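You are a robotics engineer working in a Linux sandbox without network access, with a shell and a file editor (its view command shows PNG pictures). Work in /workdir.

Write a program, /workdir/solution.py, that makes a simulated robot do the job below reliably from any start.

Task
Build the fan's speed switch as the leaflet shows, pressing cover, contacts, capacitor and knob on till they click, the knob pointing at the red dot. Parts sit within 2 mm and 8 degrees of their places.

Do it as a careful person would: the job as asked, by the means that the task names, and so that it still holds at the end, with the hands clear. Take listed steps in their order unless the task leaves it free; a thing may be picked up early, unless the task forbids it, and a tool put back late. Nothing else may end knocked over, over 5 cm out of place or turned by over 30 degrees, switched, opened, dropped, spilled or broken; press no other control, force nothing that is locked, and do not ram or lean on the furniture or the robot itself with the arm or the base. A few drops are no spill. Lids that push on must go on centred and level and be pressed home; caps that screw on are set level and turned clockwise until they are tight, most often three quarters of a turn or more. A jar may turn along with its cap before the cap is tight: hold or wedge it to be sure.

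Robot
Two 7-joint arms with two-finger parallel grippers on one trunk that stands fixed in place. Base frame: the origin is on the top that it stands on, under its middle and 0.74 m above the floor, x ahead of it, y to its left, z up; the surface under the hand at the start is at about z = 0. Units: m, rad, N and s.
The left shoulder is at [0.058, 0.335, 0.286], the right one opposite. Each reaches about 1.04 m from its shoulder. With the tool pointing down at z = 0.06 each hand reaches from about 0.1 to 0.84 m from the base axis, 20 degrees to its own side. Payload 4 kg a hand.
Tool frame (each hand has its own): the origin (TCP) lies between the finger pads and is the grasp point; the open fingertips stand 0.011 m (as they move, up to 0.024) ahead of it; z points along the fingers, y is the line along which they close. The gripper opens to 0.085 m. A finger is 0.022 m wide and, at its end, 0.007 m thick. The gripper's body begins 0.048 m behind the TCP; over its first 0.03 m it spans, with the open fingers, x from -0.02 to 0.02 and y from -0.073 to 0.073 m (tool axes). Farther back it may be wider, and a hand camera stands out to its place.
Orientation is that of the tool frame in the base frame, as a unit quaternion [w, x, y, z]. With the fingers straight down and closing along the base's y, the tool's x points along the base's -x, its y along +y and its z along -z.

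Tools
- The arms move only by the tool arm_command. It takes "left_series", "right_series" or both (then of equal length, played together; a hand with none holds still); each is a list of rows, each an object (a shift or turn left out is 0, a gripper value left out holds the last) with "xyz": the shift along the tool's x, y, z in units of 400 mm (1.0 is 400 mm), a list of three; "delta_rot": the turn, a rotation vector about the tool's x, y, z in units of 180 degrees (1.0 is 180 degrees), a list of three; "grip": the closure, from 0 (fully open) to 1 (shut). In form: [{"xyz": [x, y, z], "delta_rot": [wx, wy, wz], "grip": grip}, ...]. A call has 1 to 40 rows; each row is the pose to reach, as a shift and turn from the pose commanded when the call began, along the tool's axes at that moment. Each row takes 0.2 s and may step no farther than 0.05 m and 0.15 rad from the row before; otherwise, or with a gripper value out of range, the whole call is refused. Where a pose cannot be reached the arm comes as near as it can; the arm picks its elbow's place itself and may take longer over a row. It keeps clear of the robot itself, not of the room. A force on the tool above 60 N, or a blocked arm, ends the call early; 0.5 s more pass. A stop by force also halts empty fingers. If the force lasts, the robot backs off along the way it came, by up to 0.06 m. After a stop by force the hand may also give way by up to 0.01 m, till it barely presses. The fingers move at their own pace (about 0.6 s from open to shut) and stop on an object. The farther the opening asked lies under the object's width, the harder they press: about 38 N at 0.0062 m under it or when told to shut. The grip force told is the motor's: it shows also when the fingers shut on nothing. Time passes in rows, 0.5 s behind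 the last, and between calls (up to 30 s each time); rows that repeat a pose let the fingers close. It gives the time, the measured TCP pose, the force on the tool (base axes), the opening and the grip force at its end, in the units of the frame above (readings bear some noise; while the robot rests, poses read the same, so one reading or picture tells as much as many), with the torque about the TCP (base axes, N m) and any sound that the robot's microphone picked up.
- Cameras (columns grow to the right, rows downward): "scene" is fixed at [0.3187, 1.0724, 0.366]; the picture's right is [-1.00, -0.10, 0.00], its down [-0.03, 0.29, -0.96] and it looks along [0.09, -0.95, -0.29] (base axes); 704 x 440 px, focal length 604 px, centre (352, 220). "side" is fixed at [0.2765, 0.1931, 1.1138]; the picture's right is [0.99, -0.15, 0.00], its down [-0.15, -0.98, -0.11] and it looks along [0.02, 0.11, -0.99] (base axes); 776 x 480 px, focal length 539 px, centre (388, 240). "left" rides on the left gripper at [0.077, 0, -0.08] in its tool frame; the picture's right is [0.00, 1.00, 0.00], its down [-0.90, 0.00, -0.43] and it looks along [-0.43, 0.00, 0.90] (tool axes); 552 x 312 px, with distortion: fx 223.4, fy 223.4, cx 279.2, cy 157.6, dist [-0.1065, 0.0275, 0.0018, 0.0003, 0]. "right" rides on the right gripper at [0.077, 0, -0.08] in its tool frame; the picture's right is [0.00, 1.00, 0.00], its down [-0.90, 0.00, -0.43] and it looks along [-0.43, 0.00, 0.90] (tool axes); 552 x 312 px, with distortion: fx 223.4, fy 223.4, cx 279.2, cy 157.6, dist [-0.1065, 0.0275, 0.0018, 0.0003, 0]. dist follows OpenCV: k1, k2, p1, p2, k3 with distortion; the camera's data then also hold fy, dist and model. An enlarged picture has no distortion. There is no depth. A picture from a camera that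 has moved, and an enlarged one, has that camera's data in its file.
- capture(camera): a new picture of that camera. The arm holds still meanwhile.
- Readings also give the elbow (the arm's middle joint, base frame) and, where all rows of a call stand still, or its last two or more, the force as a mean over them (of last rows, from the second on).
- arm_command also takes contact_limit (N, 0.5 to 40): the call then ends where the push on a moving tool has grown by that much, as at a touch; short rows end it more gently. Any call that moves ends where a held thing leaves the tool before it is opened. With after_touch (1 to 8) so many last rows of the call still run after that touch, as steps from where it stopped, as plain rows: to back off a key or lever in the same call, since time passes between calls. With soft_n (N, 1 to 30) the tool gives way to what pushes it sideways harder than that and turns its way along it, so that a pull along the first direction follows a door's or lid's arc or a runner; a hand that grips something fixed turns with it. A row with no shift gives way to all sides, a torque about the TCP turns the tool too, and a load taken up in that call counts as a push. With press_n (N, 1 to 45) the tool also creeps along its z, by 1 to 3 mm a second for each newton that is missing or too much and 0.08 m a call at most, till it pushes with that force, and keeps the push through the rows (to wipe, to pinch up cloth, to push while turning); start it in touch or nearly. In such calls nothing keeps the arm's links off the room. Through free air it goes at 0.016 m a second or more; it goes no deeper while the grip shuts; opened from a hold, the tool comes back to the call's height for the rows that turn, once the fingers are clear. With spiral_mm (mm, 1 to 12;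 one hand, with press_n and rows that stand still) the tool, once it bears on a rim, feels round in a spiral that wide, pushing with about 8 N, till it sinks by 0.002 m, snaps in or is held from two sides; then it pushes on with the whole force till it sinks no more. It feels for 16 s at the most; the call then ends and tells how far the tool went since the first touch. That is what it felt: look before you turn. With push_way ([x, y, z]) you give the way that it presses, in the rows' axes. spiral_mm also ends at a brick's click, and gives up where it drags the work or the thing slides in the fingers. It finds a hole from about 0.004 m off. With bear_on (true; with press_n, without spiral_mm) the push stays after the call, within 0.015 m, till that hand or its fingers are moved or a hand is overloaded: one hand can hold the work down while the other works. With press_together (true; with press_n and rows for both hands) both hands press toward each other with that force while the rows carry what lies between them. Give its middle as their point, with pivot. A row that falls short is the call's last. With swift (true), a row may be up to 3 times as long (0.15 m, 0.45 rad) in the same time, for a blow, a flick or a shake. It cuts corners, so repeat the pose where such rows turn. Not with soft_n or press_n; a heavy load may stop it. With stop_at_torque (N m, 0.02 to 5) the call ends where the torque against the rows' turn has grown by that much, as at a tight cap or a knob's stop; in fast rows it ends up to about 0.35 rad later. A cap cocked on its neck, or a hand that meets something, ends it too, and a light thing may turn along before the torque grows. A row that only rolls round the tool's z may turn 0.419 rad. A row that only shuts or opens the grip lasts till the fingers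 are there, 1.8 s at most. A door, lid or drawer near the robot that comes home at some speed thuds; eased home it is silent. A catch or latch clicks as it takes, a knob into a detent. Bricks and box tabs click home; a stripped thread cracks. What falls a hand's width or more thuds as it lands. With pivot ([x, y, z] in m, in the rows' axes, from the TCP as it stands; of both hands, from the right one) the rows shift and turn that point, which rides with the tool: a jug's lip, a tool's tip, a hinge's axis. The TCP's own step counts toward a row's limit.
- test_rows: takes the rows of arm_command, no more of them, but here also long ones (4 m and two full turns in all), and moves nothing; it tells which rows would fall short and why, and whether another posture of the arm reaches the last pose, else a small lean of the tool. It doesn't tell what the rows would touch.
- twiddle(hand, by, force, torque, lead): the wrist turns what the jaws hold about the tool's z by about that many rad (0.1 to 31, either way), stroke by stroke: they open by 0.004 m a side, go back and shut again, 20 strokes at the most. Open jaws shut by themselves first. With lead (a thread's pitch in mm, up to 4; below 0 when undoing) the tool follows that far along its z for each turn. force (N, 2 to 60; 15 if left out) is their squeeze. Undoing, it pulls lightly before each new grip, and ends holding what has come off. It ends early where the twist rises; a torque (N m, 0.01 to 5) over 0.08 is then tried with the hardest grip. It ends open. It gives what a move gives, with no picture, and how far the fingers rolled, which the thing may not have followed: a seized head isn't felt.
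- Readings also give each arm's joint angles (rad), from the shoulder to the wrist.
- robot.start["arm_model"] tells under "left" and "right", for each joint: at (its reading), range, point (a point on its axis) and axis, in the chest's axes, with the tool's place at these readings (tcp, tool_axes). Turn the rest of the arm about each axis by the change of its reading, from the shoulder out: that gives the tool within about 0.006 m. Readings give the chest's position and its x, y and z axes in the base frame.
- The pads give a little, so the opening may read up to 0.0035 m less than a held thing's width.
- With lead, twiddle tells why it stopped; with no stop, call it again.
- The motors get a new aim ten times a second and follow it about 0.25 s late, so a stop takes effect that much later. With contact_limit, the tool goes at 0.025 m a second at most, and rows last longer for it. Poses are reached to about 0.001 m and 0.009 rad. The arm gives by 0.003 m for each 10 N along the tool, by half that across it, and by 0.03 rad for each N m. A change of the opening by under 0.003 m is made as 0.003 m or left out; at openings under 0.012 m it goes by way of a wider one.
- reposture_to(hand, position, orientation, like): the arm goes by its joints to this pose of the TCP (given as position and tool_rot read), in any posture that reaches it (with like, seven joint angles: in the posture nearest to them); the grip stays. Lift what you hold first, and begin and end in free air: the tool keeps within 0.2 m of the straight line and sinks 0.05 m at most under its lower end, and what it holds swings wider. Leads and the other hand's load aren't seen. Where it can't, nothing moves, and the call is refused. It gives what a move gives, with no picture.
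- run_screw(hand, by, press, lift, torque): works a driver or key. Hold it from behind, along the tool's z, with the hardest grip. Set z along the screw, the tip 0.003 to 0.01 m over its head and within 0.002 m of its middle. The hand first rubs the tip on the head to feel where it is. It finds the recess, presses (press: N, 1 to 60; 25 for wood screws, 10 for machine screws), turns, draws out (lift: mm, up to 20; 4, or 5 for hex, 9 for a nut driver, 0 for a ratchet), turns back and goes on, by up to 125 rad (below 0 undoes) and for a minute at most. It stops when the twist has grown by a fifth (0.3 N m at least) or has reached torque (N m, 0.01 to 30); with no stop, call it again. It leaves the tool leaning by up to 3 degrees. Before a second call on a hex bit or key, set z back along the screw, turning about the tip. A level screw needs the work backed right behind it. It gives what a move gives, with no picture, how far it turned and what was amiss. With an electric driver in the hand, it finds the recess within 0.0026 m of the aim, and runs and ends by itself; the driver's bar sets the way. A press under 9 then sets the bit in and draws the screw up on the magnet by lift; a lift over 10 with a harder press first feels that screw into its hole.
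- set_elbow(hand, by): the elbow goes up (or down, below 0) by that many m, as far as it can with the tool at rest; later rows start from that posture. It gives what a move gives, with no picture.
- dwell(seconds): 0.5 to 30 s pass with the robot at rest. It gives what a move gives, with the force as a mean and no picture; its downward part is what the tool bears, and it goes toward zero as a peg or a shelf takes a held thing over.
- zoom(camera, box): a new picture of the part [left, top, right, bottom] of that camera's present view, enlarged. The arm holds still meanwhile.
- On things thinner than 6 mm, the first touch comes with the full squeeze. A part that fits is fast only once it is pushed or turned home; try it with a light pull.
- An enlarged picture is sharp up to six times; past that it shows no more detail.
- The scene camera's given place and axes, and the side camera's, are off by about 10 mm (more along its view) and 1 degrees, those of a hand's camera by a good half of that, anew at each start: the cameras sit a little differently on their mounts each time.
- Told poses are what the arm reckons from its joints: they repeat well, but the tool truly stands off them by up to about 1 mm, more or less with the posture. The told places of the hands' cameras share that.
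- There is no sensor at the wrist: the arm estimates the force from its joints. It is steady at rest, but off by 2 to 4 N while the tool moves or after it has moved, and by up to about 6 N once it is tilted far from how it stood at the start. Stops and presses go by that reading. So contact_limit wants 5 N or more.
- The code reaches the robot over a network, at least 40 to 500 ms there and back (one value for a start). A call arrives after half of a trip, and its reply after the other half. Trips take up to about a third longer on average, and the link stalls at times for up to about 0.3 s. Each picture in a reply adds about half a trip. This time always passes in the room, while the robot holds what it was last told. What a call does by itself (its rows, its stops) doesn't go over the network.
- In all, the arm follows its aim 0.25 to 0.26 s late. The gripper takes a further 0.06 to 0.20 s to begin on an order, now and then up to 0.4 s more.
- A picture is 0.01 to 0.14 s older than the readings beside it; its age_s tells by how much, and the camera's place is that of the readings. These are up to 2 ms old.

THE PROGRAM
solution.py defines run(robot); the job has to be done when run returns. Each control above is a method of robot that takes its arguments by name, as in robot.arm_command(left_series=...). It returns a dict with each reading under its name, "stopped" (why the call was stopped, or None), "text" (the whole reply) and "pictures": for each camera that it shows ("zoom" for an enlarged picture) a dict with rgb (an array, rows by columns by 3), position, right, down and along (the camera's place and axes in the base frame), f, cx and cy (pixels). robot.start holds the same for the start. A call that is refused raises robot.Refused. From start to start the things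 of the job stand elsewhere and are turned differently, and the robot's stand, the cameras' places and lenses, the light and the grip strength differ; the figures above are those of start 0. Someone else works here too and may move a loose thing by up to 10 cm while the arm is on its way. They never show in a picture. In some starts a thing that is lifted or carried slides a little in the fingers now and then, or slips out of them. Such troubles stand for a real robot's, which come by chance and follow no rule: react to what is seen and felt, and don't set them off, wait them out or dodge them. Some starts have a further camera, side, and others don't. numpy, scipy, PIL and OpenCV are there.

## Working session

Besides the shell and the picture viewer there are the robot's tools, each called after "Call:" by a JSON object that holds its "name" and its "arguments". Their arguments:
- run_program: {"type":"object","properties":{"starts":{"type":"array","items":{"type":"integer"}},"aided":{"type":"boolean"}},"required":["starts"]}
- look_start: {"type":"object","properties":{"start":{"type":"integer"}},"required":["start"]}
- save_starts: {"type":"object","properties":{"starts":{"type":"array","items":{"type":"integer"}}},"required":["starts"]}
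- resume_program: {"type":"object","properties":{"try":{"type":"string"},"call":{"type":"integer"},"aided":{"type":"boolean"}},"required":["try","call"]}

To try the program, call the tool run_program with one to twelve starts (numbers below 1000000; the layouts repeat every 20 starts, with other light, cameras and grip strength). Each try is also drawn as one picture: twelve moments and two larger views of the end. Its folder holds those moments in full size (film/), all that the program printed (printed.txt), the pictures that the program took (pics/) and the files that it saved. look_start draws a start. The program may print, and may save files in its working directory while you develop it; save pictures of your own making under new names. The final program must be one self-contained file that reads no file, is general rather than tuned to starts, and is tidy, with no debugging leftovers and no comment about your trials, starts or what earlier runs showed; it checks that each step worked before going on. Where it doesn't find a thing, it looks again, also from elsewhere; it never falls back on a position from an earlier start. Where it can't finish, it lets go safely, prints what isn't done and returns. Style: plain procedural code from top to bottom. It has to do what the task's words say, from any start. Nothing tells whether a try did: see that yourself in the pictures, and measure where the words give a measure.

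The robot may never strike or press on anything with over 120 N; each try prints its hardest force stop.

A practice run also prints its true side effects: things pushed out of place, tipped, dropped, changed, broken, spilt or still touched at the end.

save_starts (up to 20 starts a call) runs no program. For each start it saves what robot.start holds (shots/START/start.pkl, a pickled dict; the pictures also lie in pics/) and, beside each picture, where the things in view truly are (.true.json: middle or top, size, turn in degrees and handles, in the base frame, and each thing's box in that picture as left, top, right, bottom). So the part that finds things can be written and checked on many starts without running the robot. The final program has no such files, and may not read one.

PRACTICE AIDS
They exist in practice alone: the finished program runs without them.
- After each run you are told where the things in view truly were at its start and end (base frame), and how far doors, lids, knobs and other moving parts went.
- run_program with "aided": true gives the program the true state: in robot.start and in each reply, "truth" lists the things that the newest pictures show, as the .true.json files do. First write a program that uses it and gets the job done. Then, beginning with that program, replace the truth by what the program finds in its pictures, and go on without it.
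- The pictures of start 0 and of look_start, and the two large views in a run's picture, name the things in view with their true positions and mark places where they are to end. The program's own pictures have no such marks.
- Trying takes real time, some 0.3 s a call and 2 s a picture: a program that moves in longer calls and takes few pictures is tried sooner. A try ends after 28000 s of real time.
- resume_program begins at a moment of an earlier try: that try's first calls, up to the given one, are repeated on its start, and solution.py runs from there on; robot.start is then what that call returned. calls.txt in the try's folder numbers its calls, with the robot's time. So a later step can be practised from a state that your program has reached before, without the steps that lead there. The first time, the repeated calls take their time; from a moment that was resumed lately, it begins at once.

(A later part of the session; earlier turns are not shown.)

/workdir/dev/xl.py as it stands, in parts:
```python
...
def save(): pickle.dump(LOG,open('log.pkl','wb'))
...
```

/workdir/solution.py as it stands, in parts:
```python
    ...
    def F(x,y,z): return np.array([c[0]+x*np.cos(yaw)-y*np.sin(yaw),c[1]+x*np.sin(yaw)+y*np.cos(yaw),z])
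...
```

View /workdir/dev/m.png

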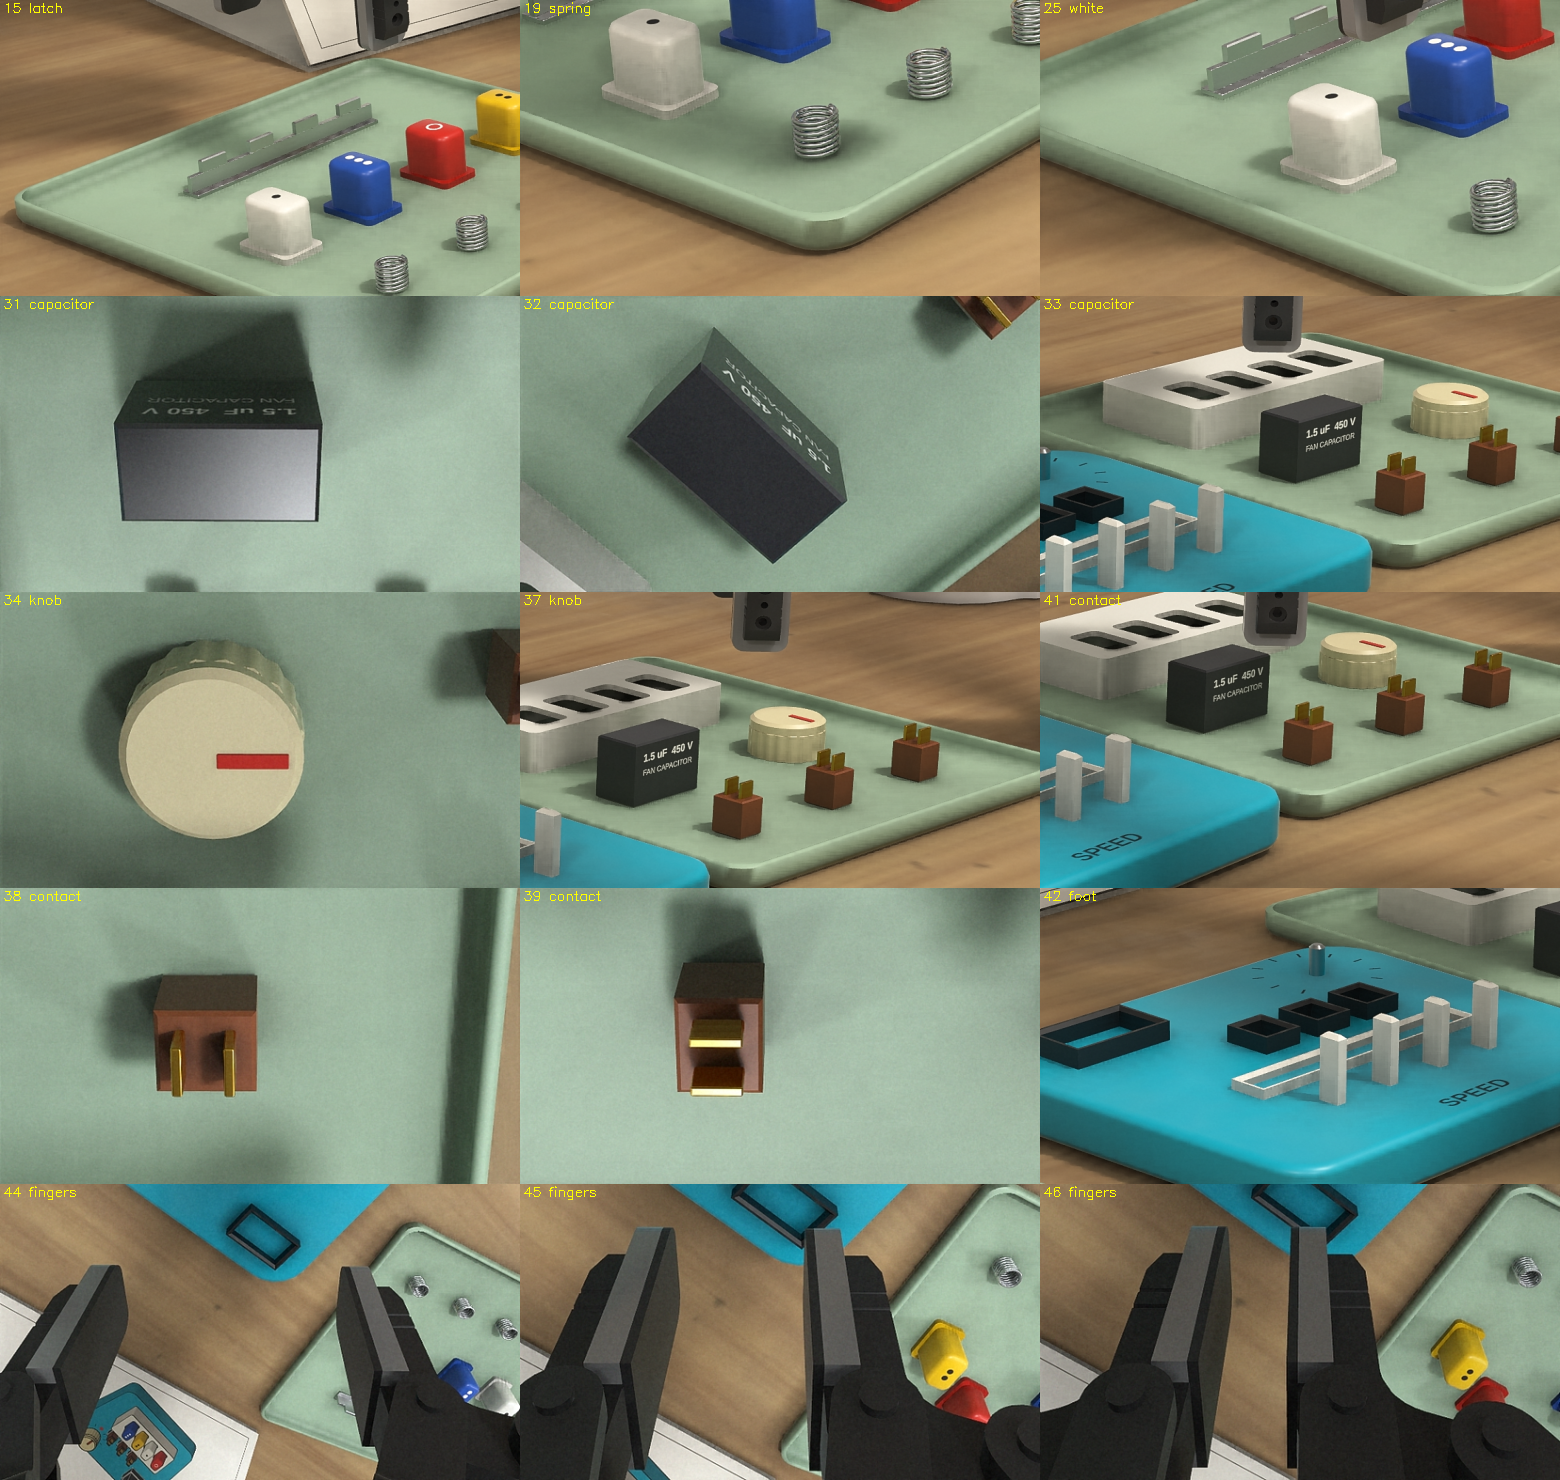

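```bash
cd /workdir; cat > dev/boot.py <<'E'
import pickle,numpy as np,cv2
from scipy.optimize import least_squares
from scipy.spatial.transform import Rotation as Rot
L=pickle.load(open('/workdir/runs/006_start0/log.pkl','rb'))
def cam(l,x):
    c=l['pic']; R=np.stack([c['right'],c['down'],c['along']],1)
    return c['position']+R@x[:3],R@Rot.from_rotvec(x[3:6]).as_matrix()
def proj(l,x,P):
    p,R=cam(l,x); q=(P-p)@R; c=l['pic']; return np.stack([c['cx']-.5+c['f']*q[...,0]/q[...,2],c['cy']-.5+c['f']*q[...,1]/q[...,2]],-1)
obs=[]
def blob(l,P,kind):
    im=l['pic']['rgb'].astype(float); m=((im[...,0]>1.8*im[...,1])&(im[...,0]>1.8*im[...,2])&(im[...,0]>120)).astype(np.uint8)
    n,lab,st,ce=cv2.connectedComponentsWithStats(m); u=proj(l,np.zeros(6),P)
    best=[k for k in range(1,n) if st[k,4]>15 and np.hypot(*(ce[k]-u))<l['pic']['f']*0.1 and st[k,0]>0 and st[k,1]>0 and st[k,1]+st[k,3]<314]
    return ce[max(best,key=lambda k:st[k,4])] if best else None
a=np.radians(-131); F=lambda x,y,z:np.array([.346+x*np.cos(a)-y*np.sin(a),.22+x*np.sin(a)+y*np.cos(a),z])
P0=[F(.056,.03,.024),np.array([.18,.005,.023])+.008*np.array([-.707,.707,0])]
for i in range(12):
    b=blob(L[i],P0[0],0)
    if b is not None: obs.append((i,0,b))
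for i in (34,35,36,26,27):
    b=blob(L[i],P0[1],0)
    if b is not None: obs.append((i,1,b))
def res(x): return np.concatenate([proj(L[i],x,x[6+3*k:9+3*k])-b for i,k,b in obs]+[x[:3]/.005,x[3:6]/.01,[(x[11]-.023)/.0002]])
s=least_squares(res,np.r_[np.zeros(6),P0[0],P0[1]],loss='soft_l1'); print([(i,k) for i,k,b in obs],np.round(s.x,4),np.round(s.fun,1))
np.save('/workdir/dev/cal0.npy',s.x[:6])
out=[]
for i in (4,0):
    k=4; gx,gy=np.meshgrid(np.arange(-100*k,100*k)/k/1e3,-np.arange(-85*k,85*k)/k/1e3)
    P=np.stack([.346+gx*np.cos(a)-gy*np.sin(a),.22+gx*np.sin(a)+gy*np.cos(a),0*gx+s.x[8]],-1)
    u=proj(L[i],s.x,P).astype(np.float32); o=cv2.remap(L[i]['pic']['rgb'][...,::-1],u[...,0],u[...,1],cv2.INTER_CUBIC)
    for v in range(-100,101,10):
        for w in range(-80,81,10): cv2.circle(o,((v+100)*k,(85-w)*k),2 if v%50==0 or w%50==0 else 1,(0,255,255),-1)
    out.append(o)
cv2.imwrite('/workdir/dev/m.png',np.hstack(out))
E
python3 dev/boot.py
```

```text
[(0, 0), (2, 0), (4, 0), (6, 0), (8, 0), (10, 0), (34, 1), (35, 1), (36, 1)] [ 0.0069  0.0029 -0.002   0.0027  0.0031 -0.0086  0.3297  0.1571  0.0312
  0.1776  0.009   0.023 ] [-0.1 -0.4  1.7  1.  -0.2  0.2  1.3 -0.2 -0.2 -0.1  1.6 -0.2 -8.7 -6.7
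 -1.5  2.1  0.2 -0.1  1.4  0.6 -0.4  0.3  0.3 -0.9 -0. ]
```

View /workdir/dev/m.png

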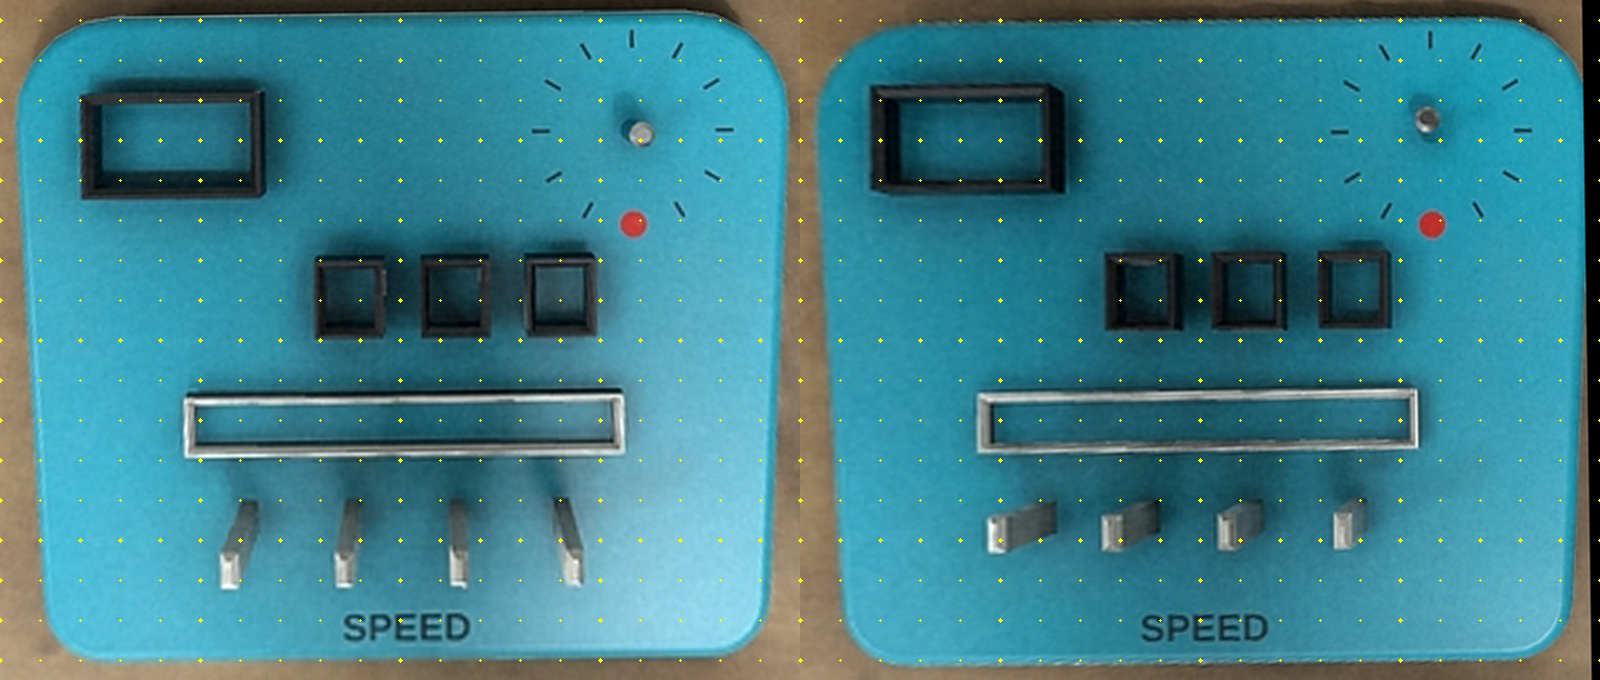

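```bash
cd /workdir; cat > src/p10_base.py <<'E'
"""Builds the fan's speed switch: latch bar, springs, keys, cover, contacts, capacitor, knob.

Parts are found by fitting the edges of simple 3D shapes to the hand cameras' pictures. Each part is
measured again in the fingers, together with the fan foot, before it is set in its place.
Poses are 4x4 matrices in metres; shapes are drawn in millimetres, with the origin under their middle.
"""
import cv2
import numpy as np
from scipy.spatial.transform import Rotation

MM = 0.001
UP = np.array([0.0, 0.0, 1.0])


# ---------------------------------------------------------------- poses

def wrap(angle):
    return (angle + np.pi) % (2 * np.pi) - np.pi


def unit(v):
    return v / np.maximum(np.linalg.norm(v, axis=-1, keepdims=True), 1e-12)


def pose(position=(0, 0, 0), rotation=np.eye(3)):
    T = np.eye(4)
    T[:3, :3], T[:3, 3] = rotation, position
    return T


def turn(vector):
    return Rotation.from_rotvec(vector).as_matrix()


def turn_of(rotation):
    return Rotation.from_matrix(rotation[:3, :3]).as_rotvec()


def upright(x, y, z, yaw):
    return pose((x, y, z), turn((0, 0, yaw)))


def yaw_of(T):
    return np.arctan2(T[1, 0] - T[0, 1], T[0, 0] + T[1, 1])


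def inverse(T):
    return pose(-T[:3, :3].T @ T[:3, 3], T[:3, :3].T)


def apply(T, points):
    return np.asarray(points) @ T[:3, :3].T + T[:3, 3]


def shifted(T, shift):
    return pose(T[:3, 3] + shift, T[:3, :3])


def raised(T, height):
    return shifted(T, height * UP)


def nudged(T, step):
    """T moved by a shift and a turn (six numbers) in its own axes."""
    return T @ pose(step[:3], turn(step[3:]))


def difference(A, B):
    """The six numbers that nudge A onto B."""
    D = inverse(A) @ B
    return np.r_[D[:3, 3], turn_of(D)]


E
cat > src/p20_mesh.py <<'E'
# ---------------------------------------------------------------- shapes

def oblong(width, depth, z, radius=0.0, x=0.0, y=0.0, slope=0.0):
    """A level (or sloping) rectangle, with round corners if a radius is given."""
    points = []
    for corner, (sx, sy) in enumerate(((1, 1), (-1, 1), (-1, -1), (1, -1))):
        for a in np.pi / 2 * (corner + np.linspace(0, 1, 5 if radius else 1)):
            v = sy * (depth / 2 - radius) + radius * np.sin(a)
            points.append((x + sx * (width / 2 - radius) + radius * np.cos(a), y + v, z + slope * v))
    return np.array(points)


def circle(radius, z, x=0.0, y=0.0, corners=32):
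    a = np.arange(corners) * 2 * np.pi / corners
    return np.stack([x + radius * np.cos(a), y + radius * np.sin(a), np.full(corners, z)], 1)


def solid(*rings, sharp=0.6):
    """The closed surface through a stack of rings: its triangles, and its edges with their faces' normals."""
    a = np.array(rings) * MM
    b = np.roll(a, -1, axis=1)
    sides = unit(np.cross(b[1:] - a[:-1], a[1:] - b[:-1]))
    caps = [np.broadcast_to(sign * unit(np.cross(a[i], b[i]).sum(0)), a[:1].shape) for i, sign in ((0, -1), (-1, 1))]
    faces = np.concatenate([caps[0], sides, caps[1]])
    edges = np.concatenate([np.stack([a, b], 2), np.stack([a[:-1], a[1:]], 2)]).reshape(-1, 2, 3)
    normals = np.concatenate([np.stack([faces[:-1], faces[1:]], 2),
                              np.stack([sides, np.roll(sides, 1, axis=1)], 2)]).reshape(-1, 2, 3)
    hubs = np.broadcast_to(a.mean(1, keepdims=True), a.shape)
    triangles = np.concatenate([np.stack([a[:-1], b[:-1], b[1:]], 2), np.stack([a[:-1], b[1:], a[1:]], 2),
                                np.stack([hubs[:1], b[:1], a[:1]], 2), np.stack([hubs[-1:], a[-1:], b[-1:]], 2)])
    creases = 0.6 * ((normals[:, 0] * normals[:, 1]).sum(1) < np.cos(sharp))
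    return {'triangles': triangles.reshape(-1, 3, 3), 'edges': edges, 'normals': normals, 'creases': creases}


def box(width, depth, bottom, top, x=0.0, y=0.0):
    return solid(oblong(width, depth, bottom, x=x, y=y), oblong(width, depth, top, x=x, y=y))


def marking(outline):
    """An outline drawn on a face that looks up."""
    a = np.array(outline) * MM
    return {'triangles': np.zeros((0, 3, 3)), 'edges': np.stack([a, np.roll(a, -1, axis=0)], 1),
            'normals': np.tile(UP, (len(a), 2, 1)), 'creases': np.ones(len(a))}


def joined(*pieces):
    return {key: np.concatenate([piece[key] for piece in pieces]) for key in pieces[0]}


E
cat > src/p40_fit.py <<'E'
# ---------------------------------------------------------------- fitting shapes to pictures

def view_of(picture, camera):
    """A picture without distortion, prepared for edge finding, seen from the pose camera."""
    rgb = picture['rgb']
    f, centre = picture['f'], np.array([picture['cx'], picture['cy']]) - 0.5
    if picture.get('dist') is not None:
        K = np.array([[f, 0, centre[0]], [0, picture.get('fy', f), centre[1]], [0, 0, 1]])
        square = np.array([[f, 0, centre[0]], [0, f, centre[1]], [0, 0, 1]])
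        rgb = cv2.undistort(rgb, K, np.array(picture['dist'], float), None, square)
    tones = cv2.GaussianBlur(np.log(rgb.astype(np.float32) + 25), (0, 0), 0.7)
    return {'rgb': rgb, 'tones': tones, 'f': f, 'centre': centre, 'camera': camera,
            'size': np.array(rgb.shape[1::-1])}


def project(view, points):
    """Pixels and depths of points given in the base frame."""
    q = apply(inverse(view['camera']), points)
    depth = np.maximum(q[..., 2], 1e-3)
    return view['centre'] + view['f'] * q[..., :2] / depth[..., None], depth


def on_plane(view, pixels, z):
    """Where the rays through these pixels meet the level z."""
    xy = (np.asarray(pixels, float) - view['centre']) / view['f']
    rays = np.concatenate([xy, np.ones_like(xy[..., :1])], -1) @ view['camera'][:3, :3].T
    origin = view['camera'][:3, 3]
    return origin + rays * ((z - origin[2]) / np.minimum(rays[..., 2:], -1e-6))


def in_picture(view, pixels, margin=3):
    return ((pixels >= margin) & (pixels <= view['size'] - 1 - margin)).all(-1)


def hidden(view, points, things):
    """Which points lie behind one of the things, each a shape with its pose."""
    pixels, depth = project(view, points)
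    covered = np.zeros(len(points), bool)
    if not len(points):
        return covered
    spots = np.c_[pixels, np.ones(len(pixels))].T
    for shape, T in things:
        corners, depths = project(view, apply(T, shape['triangles']))
        u, v = corners[:, 1] - corners[:, 0], corners[:, 2] - corners[:, 0]
        keep = ((u[:, 0] * v[:, 1] - u[:, 1] * v[:, 0] < -0.05) & (depths.min(1) > 0.01)
                & (corners.max(1) > pixels.min(0)).all(1) & (corners.min(1) < pixels.max(0)).all(1))
        if keep.any():
            frames = np.concatenate([corners[keep], np.ones((keep.sum(), 3, 1))], 2).transpose(0, 2, 1)
            shares = np.linalg.inv(frames) @ spots
            nearness = (shares / depths[keep][:, :, None]).sum(1)
            covered |= ((shares.min(1) > -1e-6) & (nearness * (depth - 0.4 * MM) > 1)).any(0)
    return covered


def edge_points(view, shape, T, others=(), count=400):
    """Points along the shape's visible edges, in its own frame: place, direction and weight."""
    eye = apply(inverse(T), view['camera'][:3, 3])
    edges = shape['edges']
    facing = ((eye - edges.mean(1))[:, None] * shape['normals']).sum(2) > 0
    weights = np.where(facing[:, 0] != facing[:, 1], 1.0, shape['creases'] * facing[:, 0])
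    ends = project(view, apply(T, edges))[0]
    keep = (weights > 0) & (ends.max(1) > 0).all(1) & (ends.min(1) < view['size']).all(1)
    index = np.flatnonzero(keep)
    lengths = np.minimum(np.linalg.norm(ends[index, 1] - ends[index, 0], axis=1), view['size'][0])
    reach = np.r_[0, np.cumsum(lengths)]
    spacing = max(reach[-1] / count, 2.0)
    stations = np.arange(spacing / 2, reach[-1], spacing)
    which = np.searchsorted(reach, stations) - 1
    share, index = (stations - reach[which]) / lengths[which], index[which]
    along = edges[index, 1] - edges[index, 0]
    points = edges[index, 0] + share[:, None] * along
    world = apply(T, points)
    seen = in_picture(view, project(view, world)[0]) & ~hidden(view, world, [(shape, T), *others])
    return {'at': points[seen], 'along': unit(along[seen]), 'weight': weights[index[seen]],
            'edge': index[seen], 'share': share[seen]}


def image_edges(view, points, T):
    """Pixels of the edge points, and the unit normals of the edges there."""
    pixels = project(view, apply(T, points['at']))[0]
    along = unit(project(view, apply(T, points['at'] + 1e-4 * points['along']))[0] - pixels)
    return pixels, np.stack([-along[:, 1], along[:, 0]], 1)


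def match_edges(view, pixels, normals, reach):
    """For each point, the offset in pixels to the best edge across it, and that edge's strength (0 to 1)."""
    steps = np.arange(-np.ceil(reach) - 2, np.ceil(reach) + 2.1, 0.5)
    tangents = np.stack([normals[:, 1], -normals[:, 0]], 1)
    line = pixels[:, None] + steps[None, :, None] * normals[:, None]
    profile = 0
    for side in (-1.5, 0, 1.5):
        spots = (line + side * tangents[:, None]).astype(np.float32)
        profile = profile + cv2.remap(view['tones'], spots, None, cv2.INTER_LINEAR, None, cv2.BORDER_REPLICATE) / 3
    slope = np.linalg.norm(profile[:, 2:] - profile[:, :-2], axis=2)
    before, here, after = slope[:, :-2], slope[:, 1:-1], slope[:, 2:]
    offsets = steps[2:-2] + 0.25 * (before - after) / np.minimum(before - 2 * here + after, -1e-9)
    strength = np.where((here >= before) & (here > after), here ** 2 / (here ** 2 + 0.06 ** 2), 0)
    liking = strength * here ** 0.25 * np.exp(-0.5 * (np.clip(offsets, -99, 99) / (0.6 * reach)) ** 2)
    best = np.arange(len(pixels)), liking.argmax(1)
    return np.clip(offsets[best], -reach - 2, reach + 2), strength[best]


def edge_rates(view, points, T, normals):
    """How far each edge point moves across its edge, in pixels, for each of the six nudges of T."""
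    M = inverse(view['camera']) @ T
    q = apply(M, points['at'])
    across = np.c_[normals, -(normals * q[:, :2]).sum(1) / q[:, 2]] * (view['f'] / q[:, 2:]) @ M[:3, :3]
    return np.c_[across, np.cross(points['at'], across)]


def refine(view, shape, T, prior, spread, others=(), reaches=(6, 4, 3, 2, 2, 1.5, 1.5), count=500):
    """Fits T to the picture's edges, held to the pose prior by the six spreads. Gives the pose and its quality."""
    firmness = np.diag(1 / np.square(spread))
    quality = 0.0
    for i, reach in enumerate(reaches):
        if i % 3 == 0:
            points = edge_points(view, shape, T, others, count)
            if len(points['at']) < 12:
                return T, 0.0
        pixels, normals = image_edges(view, points, T)
        offsets, strength = match_edges(view, pixels, normals, reach)
        rates = edge_rates(view, points, T, normals)
        error, step = difference(prior, T), np.zeros(6)
        for _ in range(4):
            misfit = (offsets - rates @ step) / (0.5 * reach)
            weights = points['weight'] * strength / (1 + misfit ** 2) ** 2 * 60 / len(offsets)
            weighted = rates.T * weights
            step = np.linalg.solve(weighted @ rates + firmness, weighted @ offsets - firmness @ error)
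        T = nudged(T, step)
        agree = strength * np.exp(-0.5 * ((offsets - rates @ step) / 1.2) ** 2)
        quality = float((points['weight'] * agree).sum() / points['weight'].sum())
    return T, quality


E
cat > dev/geo.py <<'E'
"""parametric shapes for measuring"""
import numpy as np
exec(open('/workdir/src/p10_base.py').read()); exec(open('/workdir/src/p20_mesh.py').read()); exec(open('/workdir/src/p40_fit.py').read())
def socket(w,d,x,y,z,h,wall,lead,leadz):
    return solid(oblong(w+2*wall,d+2*wall,z,x=x,y=y),oblong(w+2*wall,d+2*wall,z+h,x=x,y=y),oblong(w+2*lead,d+2*lead,z+h,x=x,y=y),oblong(w,d,z+h-leadz,x=x,y=y),oblong(w,d,z,x=x,y=y))
def foot(g):
    z=g['z']; P=[]
    for i in (-1.5,-.5,.5,1.5):
        x=i*g['pitch']; y=g['py']
        P.append(solid(oblong(g['pw'],g['pd'],z,x=x,y=y),oblong(g['pw'],g['pd'],g['ph']-g['pcz'],x=x,y=y),oblong(g['pw']-2*g['pc'],g['pd']-2*g['pc'],g['ph'],x=x,y=y)))
    P.append(socket(g['cw'],g['cd'],g['cx'],g['cy'],z,g['ch'],g['cwall'],g['cl'],g['clz']))
    for i in (-1,0,1): P.append(socket(g['sw'],g['sd'],g['sx']+i*g['sp'],g['sy'],z,g['sh'],g['swall'],g['sl'],g['slz']))
    P.append(socket(g['kw'],g['kd'],g['kx'],g['ky'],z,g['kh'],g['kwall'],g['sl'],g['slz']))
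    P.append(solid(circle(g['nr'],z,g['nx'],g['ny'],16),circle(g['nr'],g['nh']-1.2,g['nx'],g['ny'],16),circle(g['nr']-1.2,g['nh'],g['nx'],g['ny'],16)))
    P.append(marking(circle(g['dr'],z,g['dx'],g['dy'],16)))
    for k in range(12):
        if k!=9: P.append(marking(oblong(g['tl'],g['tw'],z,x=g['tr'])@turn((0,0,k*np.pi/6)).T+(g['nx'],g['ny'],0)))
    return joined(*P)
FOOT=dict(z=28,pitch=26,py=-45,pw=4.5,pd=8,ph=50,pc=1,pcz=1.2,cw=105,cd=11,cx=0,cy=-21,ch=4,cwall=2,cl=1.2,clz=1.2,sw=13,sd=15,sx=13,sp=26,sy=10,sh=6,swall=2,sl=1.2,slz=1.2,kw=39,kd=21,kx=-57,ky=48,kh=6,kwall=2.5,nr=3,nx=57,ny=52,nh=40,dr=3,dx=57,dy=29,tl=4,tw=.8,tr=23)
def draw(view,shape,T,others=(),k=1,img=None,col=(0,255,255)):
    if img is None: img=cv2.resize(view['rgb'][...,::-1],None,fx=k,fy=k,interpolation=cv2.INTER_CUBIC)
    pts=edge_points(view,shape,T,others,600)
    for u in project(view,apply(T,pts['at']))[0]:
        cv2.circle(img,tuple(np.round(((u+.5)*k-.5)*16).astype(int)),10,col,-1,cv2.LINE_AA,4)
    return img
def told(c):
    R=np.stack([c['right'],c['down'],c['along']],1); U,_,V=np.linalg.svd(R); return pose(c['position'],U@V)
def tile(ims,cols,name='/workdir/dev/m.png'):
    h=max(i.shape[0] for i in ims); w=max(i.shape[1] for i in ims)
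    ims=[np.pad(i,((0,h-i.shape[0]),(0,w-i.shape[1]),(0,0))) for i in ims]
    while len(ims)%cols: ims.append(np.zeros_like(ims[0]))
    cv2.imwrite(name,np.vstack([np.hstack(ims[i:i+cols]) for i in range(0,len(ims),cols)]))
def fitgeo(build,g,views,Ts,fixed=(),sig=1.0,reaches=(5,4,3,3,2,2,2,1.5,1.5,1.5),spread=(3e-3,3e-3,3e-3,.01,.01,.05),others=None,gs={}):
    """joint fit of the dimensions and of one pose per view"""
    g=dict(g); g0=dict(g); keys=[k for k in g if k not in fixed]; Ts=list(Ts); T0=list(Ts); n=len(keys); V=len(views)
    for reach in reaches:
        sh=build(g); D=[]
        for k in keys:
            h=dict(g); h[k]+=1e-3; D.append((build(h)['edges']-sh['edges'])/1e-3)
        D=np.array(D); rows=[];offs=[];ws=[]
        for i,v in enumerate(views):
            pts=edge_points(v,sh,Ts[i],others[i] if others else (),900)
            if len(pts['at'])<5: continue
            px,nr=image_edges(v,pts,Ts[i]); o,s=match_edges(v,px,nr,reach); J=edge_rates(v,pts,Ts[i],nr)
            d=D[:,pts['edge'],0]*(1-pts['share'][:,None])+D[:,pts['edge'],1]*pts['share'][:,None]
            A=np.zeros((len(o),n+6*V)); A[:,:n]=(d*J[None,:,:3]).sum(2).T; A[:,n+6*i:n+6*i+6]=J
            rows.append(A); offs.append(o); ws.append(s*pts['weight'])
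        A=np.vstack(rows); o=np.concatenate(offs); w0=np.concatenate(ws)
        F=np.r_[[1/gs.get(k,sig)**2 for k in keys],np.tile(1/np.square(spread),V)]
        e=np.r_[[g[k]-g0[k] for k in keys],np.concatenate([difference(a,b) for a,b in zip(T0,Ts)])]; x=np.zeros(n+6*V)
        for _ in range(5):
            w=w0/(1+((o-A@x)/(.5*reach))**2)**2*.3; H=(A.T*w)@A+np.diag(F); x=np.linalg.solve(H,(A.T*w)@o-F*e)
        for j,k in enumerate(keys): g[k]+=x[j]
        Ts=[nudged(T,x[n+6*i:n+6*i+6]) for i,T in enumerate(Ts)]
    sd=np.sqrt(np.diag(np.linalg.inv(H)))
    print(' '.join(f'{k}={g[k]:.2f}({sd[j]:.2f})' for j,k in enumerate(keys)),'| inliers',round(float((w0*(abs(o-A@x)<1)).sum()/len(w0)),2))
    return g,Ts
E
cat > dev/fit_foot.py <<'E'
import pickle,sys; sys.path.insert(0,'/workdir/dev')
from geo import *
L=pickle.load(open('/workdir/runs/006_start0/log.pkl','rb')); x=np.load('/workdir/dev/cal0.npy')
views=[view_of(l['pic'],raised(nudged(told(l['pic']),x),-0.003)) for l in L[:12]]
T=upright(.346,.22,0,np.radians(-130.6)); T=nudged(T,np.array([.001,0,0,0,0,0])); g=FOOT
Ts=[refine(v,foot(g),T,T,[2e-3,2e-3,1e-3,.003,.003,.02],reaches=(12,10,8,6,4,4,3,3))[0] for v in views]
sp=(2e-3,2e-3,1e-3,.003,.003,.02)
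g,Ts=fitgeo(foot,g,views,Ts,fixed=('ph','py'),sig=2,reaches=(8,6,6,5,4,4,3,3,3,2,2,2,1.5,1.5),spread=sp)
Ts=[refine(v,foot(g),T,T,[2e-3,2e-3,2e-3,.01,.01,.02],reaches=(8,6,4,4,3,3,2,2))[0] for v,T in zip(views,Ts)]
g,Ts=fitgeo(foot,g,views,Ts,fixed=('ph','py'),sig=2,spread=(2e-3,2e-3,2e-3,.01,.01,.02))
for T in Ts: print(np.round(T[:3,3]*1e3,1),np.round(T[2,:2]*1e3,1),round(np.degrees(yaw_of(T)),2))
tile([draw(views[i],foot(g),Ts[i],k=1.4) for i in (1,2,5,11)],2)
pickle.dump((g,Ts,[v['camera'] for v in views]),open('/workdir/dev/footfit.pkl','wb'))
E
time python3 dev/fit_foot.py
```

```text
z=25.44(0.23) pitch=26.23(0.07) pw=4.13(0.07) pd=8.17(0.08) pc=-0.01(0.07) pcz=-0.30(0.20) cw=105.50(0.27) cd=10.58(0.06) cx=0.04(0.08) cy=-20.78(0.07) ch=3.98(0.09) cwall=2.16(0.04) cl=2.17(0.04) clz=1.22(0.11) sw=12.59(0.06) sd=14.58(0.06) sx=13.17(0.06) sp=26.26(0.06) sy=11.53(0.13) sh=6.97(0.07) swall=2.33(0.03) sl=1.30(0.03) slz=1.26(0.07) kw=38.95(0.12) kd=20.78(0.08) kx=-56.48(0.15) ky=49.82(0.20) kh=7.99(0.14) kwall=2.54(0.04) nr=3.07(0.06) nx=58.63(0.15) ny=51.95(0.21) nh=38.46(0.31) dr=3.40(0.08) dx=58.64(0.18) dy=28.17(0.19) tl=4.48(0.15) tw=0.89(0.06) tr=23.25(0.10) | inliers 0.72
z=25.02(0.19) pitch=26.25(0.09) pw=4.12(0.08) pd=8.17(0.09) pc=-0.02(0.05) pcz=0.02(0.20) cw=105.61(0.35) cd=10.58(0.06) cx=0.00(0.09) cy=-20.76(0.09) ch=3.97(0.09) cwall=2.17(0.04) cl=2.18(0.04) clz=1.22(0.11) sw=12.59(0.06) sd=14.60(0.07) sx=13.17(0.07) sp=26.29(0.08) sy=11.59(0.17) sh=6.99(0.08) swall=2.33(0.03) sl=1.30(0.03) slz=1.26(0.07) kw=39.00(0.16) kd=20.82(0.09) kx=-56.57(0.19) ky=49.98(0.29) kh=8.11(0.15) kwall=2.53(0.04) nr=3.07(0.05) nx=58.67(0.20) ny=52.00(0.29) nh=38.01(0.30) dr=3.40(0.07) dx=58.67(0.21) dy=28.21(0.24) tl=4.49(0.14) tw=0.89(0.06) tr=23.23(0.10) | inliers 0.73
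[346.8 220.2  -0.5] [ 1.3 -4. ] -130.39
[3.473e+02 2.201e+02 2.000e-01] [-0.5 -3.1] -130.36
[346.9 220.5   0.4] [ 1.7 -2.1] -130.36
[346.3 219.7   0.4] [-1.  -3.3] -130.41
[345.1 219.8  -0.5] [ 2.8 -3.2] -130.41
[3.458e+02 2.204e+02 3.000e-01] [3.6 0. ] -130.39
[3.452e+02 2.212e+02 1.000e-01] [4.5 0. ] -130.37
[344.8 220.    0.6] [ 2.8 -0.6] -130.43
[ 3.453e+02  2.184e+02 -1.000e-01] [3.1 1. ] -130.37
[3.451e+02 2.187e+02 3.000e-01] [0.3 4.6] -130.39
[344.9 219.4   0.4] [1.9 4.8] -130.43
[3.443e+02 2.183e+02 2.000e-01] [1.7 5.3] -130.32
real	0m6.795s
user	0m9.486s
sys	0m0.305s
```

View /workdir/dev/m.png

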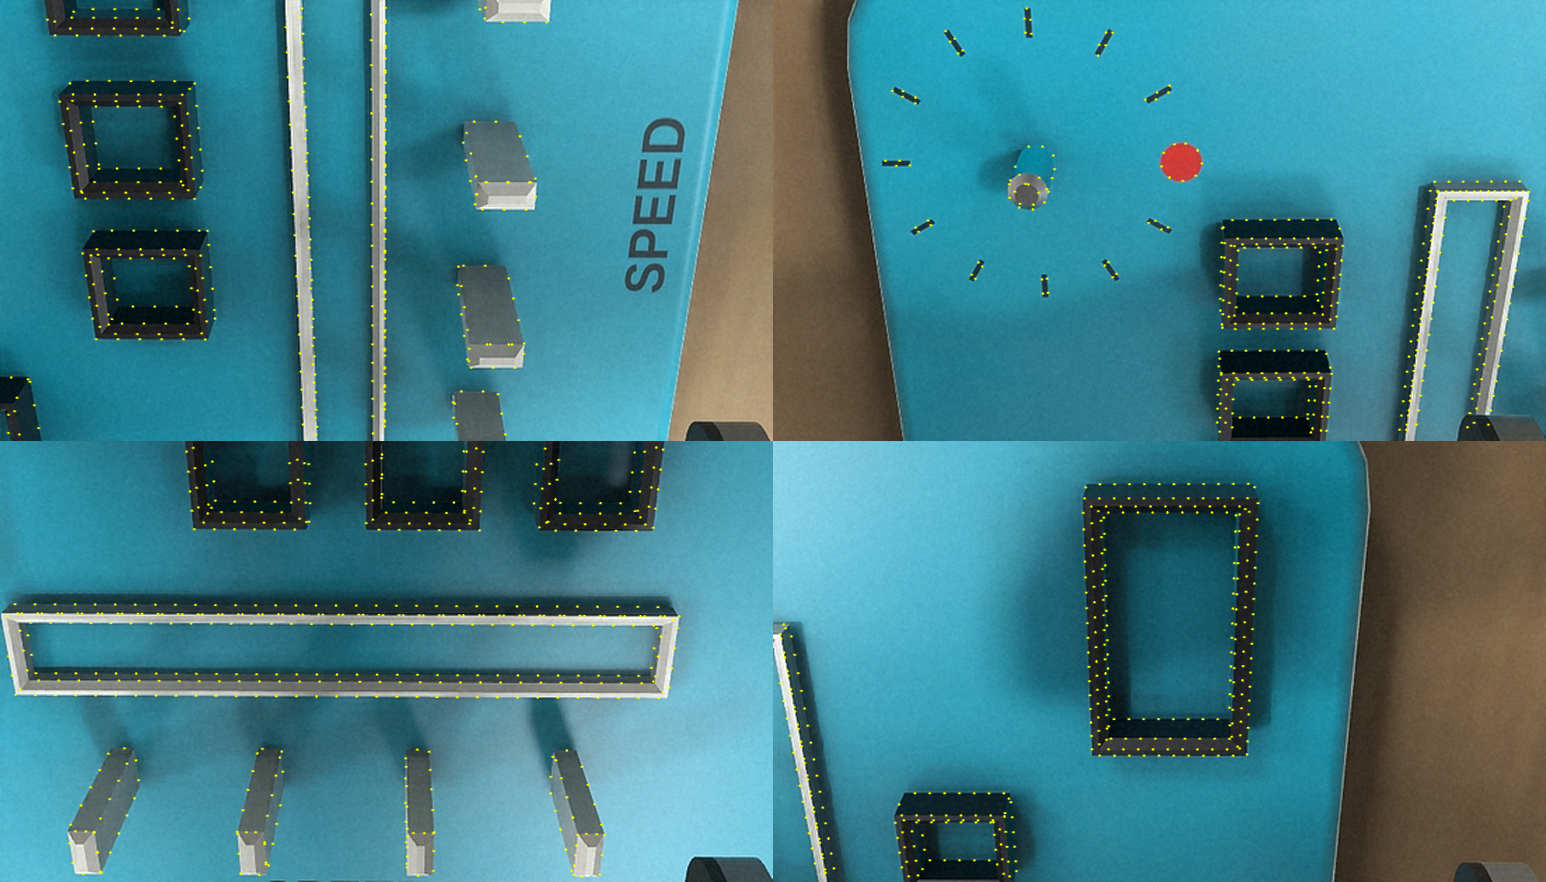

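```bash
cd /workdir; python3 - <<'E'
s=open('src/p40_fit.py').read()
s=s.replace("tones = cv2.GaussianBlur(np.log(rgb.astype(np.float32) + 25), (0, 0), 0.7)","tones = cv2.GaussianBlur(rgb.astype(np.float32), (0, 0), 0.7)")
s=s.replace("""    strength = np.where((here >= before) & (here > after), here ** 2 / (here ** 2 + 0.06 ** 2), 0)
    liking = strength * here ** 0.25 * np.exp""","""    contrast = here / (profile[:, 2:-2].mean(2) + 40)
    strength = np.where((here >= before) & (here > after), contrast ** 2 / (contrast ** 2 + 0.05 ** 2), 0)
    liking = strength * contrast ** 0.25 * np.exp""")
open('src/p40_fit.py','w').write(s)
E
cat > dev/fit_foot2.py <<'E'
import pickle,sys; sys.path.insert(0,'/workdir/dev')
from geo import *
from scipy.optimize import least_squares
np.set_printoptions(suppress=True)
L=pickle.load(open('/workdir/runs/006_start0/log.pkl','rb')); g,Ts,cams=pickle.load(open('/workdir/dev/footfit.pkl','rb'))
views=[view_of(l['pic'],c) for l,c in zip(L,cams)]
g.update(pc=1.2,pcz=1.2,pw=4,pd=8); g['z']-=1.2; g['nh']-=1.2; Ts=[raised(T,.0012) for T in Ts]
sp=(5e-3,5e-3,5e-3,.02,.02,.02)
for p in (26.2,26.1,26.0):
    g['pitch']=p; g,Ts=fitgeo(foot,g,views,Ts,fixed=('ph','py','pitch','pc','pcz'),sig=2,spread=sp,reaches=(3,2,2,1.5))
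g,Ts=fitgeo(foot,g,views,Ts,fixed=('ph','py','pitch'),sig=2,spread=sp,reaches=(2,2,1.5,1.5))
rel=[inverse(c)@T for c,T in zip(cams,Ts)]
sys.path.insert(0,'/workdir/dev'); import xl
for mode in ('camera','tcp'):
    C=[told(l['pic']) if mode=='camera' else pose(l['p'],l['R'])@pose(xl.CAMP,xl.CAMR) for l in L[:12]]
    def res(x):
        W=upright(x[6],x[7],0,x[8]); return np.concatenate([difference(W,nudged(c,x[:6])@r)/[1e-3,1e-3,1e-3,2e-3,2e-3,2e-3] for c,r in zip(C,rel)])
    s=least_squares(res,np.r_[np.zeros(6),.346,.22,-2.28]); print(mode,np.round(s.x,4),'rms',np.round(s.fun.reshape(-1,6).std(0)*[1,1,1,2,2,2],2))
    if mode=='camera': np.save('/workdir/dev/cal1.npy',s.x[:6]); print(np.round(s.fun.reshape(-1,6)*[1,1,1,2,2,2],1))
E
python3 dev/fit_foot2.py
```

```text
z=23.84(0.19) pw=4.08(0.07) pd=8.14(0.09) cw=105.43(0.21) cd=10.61(0.06) cx=-0.02(0.09) cy=-20.82(0.06) ch=3.99(0.10) cwall=2.12(0.04) cl=2.12(0.04) clz=1.22(0.11) sw=12.57(0.05) sd=14.59(0.06) sx=13.12(0.07) sp=26.23(0.05) sy=11.48(0.10) sh=7.02(0.07) swall=2.32(0.03) sl=1.29(0.03) slz=1.26(0.07) kw=38.93(0.14) kd=20.78(0.09) kx=-56.47(0.15) ky=49.80(0.17) kh=8.16(0.16) kwall=2.53(0.04) nr=3.06(0.05) nx=58.53(0.13) ny=51.79(0.17) nh=36.77(0.29) dr=3.42(0.07) dx=58.52(0.16) dy=28.06(0.16) tl=4.51(0.13) tw=0.93(0.06) tr=23.19(0.09) | inliers 0.7
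z=23.93(0.19) pw=4.06(0.07) pd=8.11(0.09) cw=105.04(0.21) cd=10.57(0.06) cx=-0.02(0.09) cy=-20.90(0.06) ch=3.98(0.10) cwall=2.11(0.04) cl=2.12(0.04) clz=1.22(0.10) sw=12.53(0.05) sd=14.53(0.06) sx=13.08(0.07) sp=26.13(0.05) sy=11.28(0.10) sh=6.99(0.07) swall=2.31(0.03) sl=1.29(0.03) slz=1.26(0.07) kw=38.79(0.14) kd=20.71(0.09) kx=-56.27(0.15) ky=49.46(0.17) kh=8.13(0.16) kwall=2.52(0.04) nr=3.05(0.05) nx=58.32(0.13) ny=51.44(0.17) nh=36.82(0.29) dr=3.40(0.07) dx=58.31(0.16) dy=27.80(0.16) tl=4.49(0.13) tw=0.93(0.06) tr=23.10(0.09) | inliers 0.7
z=24.02(0.19) pw=4.04(0.07) pd=8.08(0.09) cw=104.64(0.21) cd=10.53(0.06) cx=-0.02(0.09) cy=-21.00(0.06) ch=3.97(0.10) cwall=2.10(0.04) cl=2.11(0.04) clz=1.21(0.10) sw=12.48(0.05) sd=14.48(0.06) sx=13.02(0.07) sp=26.03(0.05) sy=11.06(0.10) sh=6.96(0.07) swall=2.30(0.03) sl=1.28(0.03) slz=1.25(0.07) kw=38.64(0.14) kd=20.63(0.09) kx=-56.05(0.15) ky=49.10(0.17) kh=8.10(0.16) kwall=2.51(0.04) nr=3.04(0.05) nx=58.09(0.13) ny=51.07(0.17) nh=36.86(0.29) dr=3.39(0.07) dx=58.09(0.16) dy=27.52(0.16) tl=4.48(0.13) tw=0.92(0.06) tr=23.02(0.09) | inliers 0.7
z=23.86(0.25) pw=4.07(0.07) pd=8.08(0.09) pc=1.41(0.09) pcz=1.39(0.23) cw=104.62(0.21) cd=10.53(0.06) cx=-0.01(0.09) cy=-21.00(0.06) ch=3.97(0.09) cwall=2.10(0.04) cl=2.11(0.04) clz=1.21(0.10) sw=12.48(0.05) sd=14.47(0.06) sx=13.02(0.07) sp=26.03(0.05) sy=11.05(0.10) sh=6.96(0.07) swall=2.30(0.03) sl=1.28(0.03) slz=1.25(0.07) kw=38.63(0.14) kd=20.62(0.09) kx=-56.05(0.15) ky=49.08(0.17) kh=8.10(0.16) kwall=2.51(0.04) nr=3.04(0.05) nx=58.08(0.13) ny=51.06(0.17) nh=36.69(0.33) dr=3.39(0.07) dx=58.07(0.15) dy=27.51(0.16) tl=4.48(0.14) tw=0.92(0.06) tr=23.01(0.09) | inliers 0.71
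camera [ 0.0081  0.0001  0.0032  0.0036 -0.0019 -0.0075  0.3463  0.219  -2.2787] rms [0.15 0.12 0.2  2.19 1.24 0.47]
[[ 0.2  0.   0.3 -3.4 -2.5  0.2]
 [-0.2 -0.1 -0.1  0.3  0.   0.3]
 [ 0.   0.1 -0.2  3.  -2.8  0.3]
 [-0.  -0.2 -0.2  0.5  0.9 -0.6]
 [ 0.2  0.2  0.1 -4.3  0.7 -0.1]
 [-0.2  0.1 -0.   1.7  0.4 -0.1]
 [-0.1 -0.2 -0.1  1.5 -0.4  0.3]
 [ 0.1  0.  -0.1  0.   1.  -0.8]
 [-0.1  0.1  0.4 -2.4 -1.5  0.2]
 [ 0.1 -0.1 -0.2  1.   0.2 -0.2]
 [-0.   0.   0.2  1.9 -1.  -0.5]
 [ 0.2 -0.  -0.1  1.5 -1.2  1. ]]
tcp [ 0.0081  0.0003  0.0031  0.0032 -0.0022 -0.0065  0.3466  0.2196 -2.2811] rms [0.29 0.18 0.2  2.2  1.33 0.97]
```

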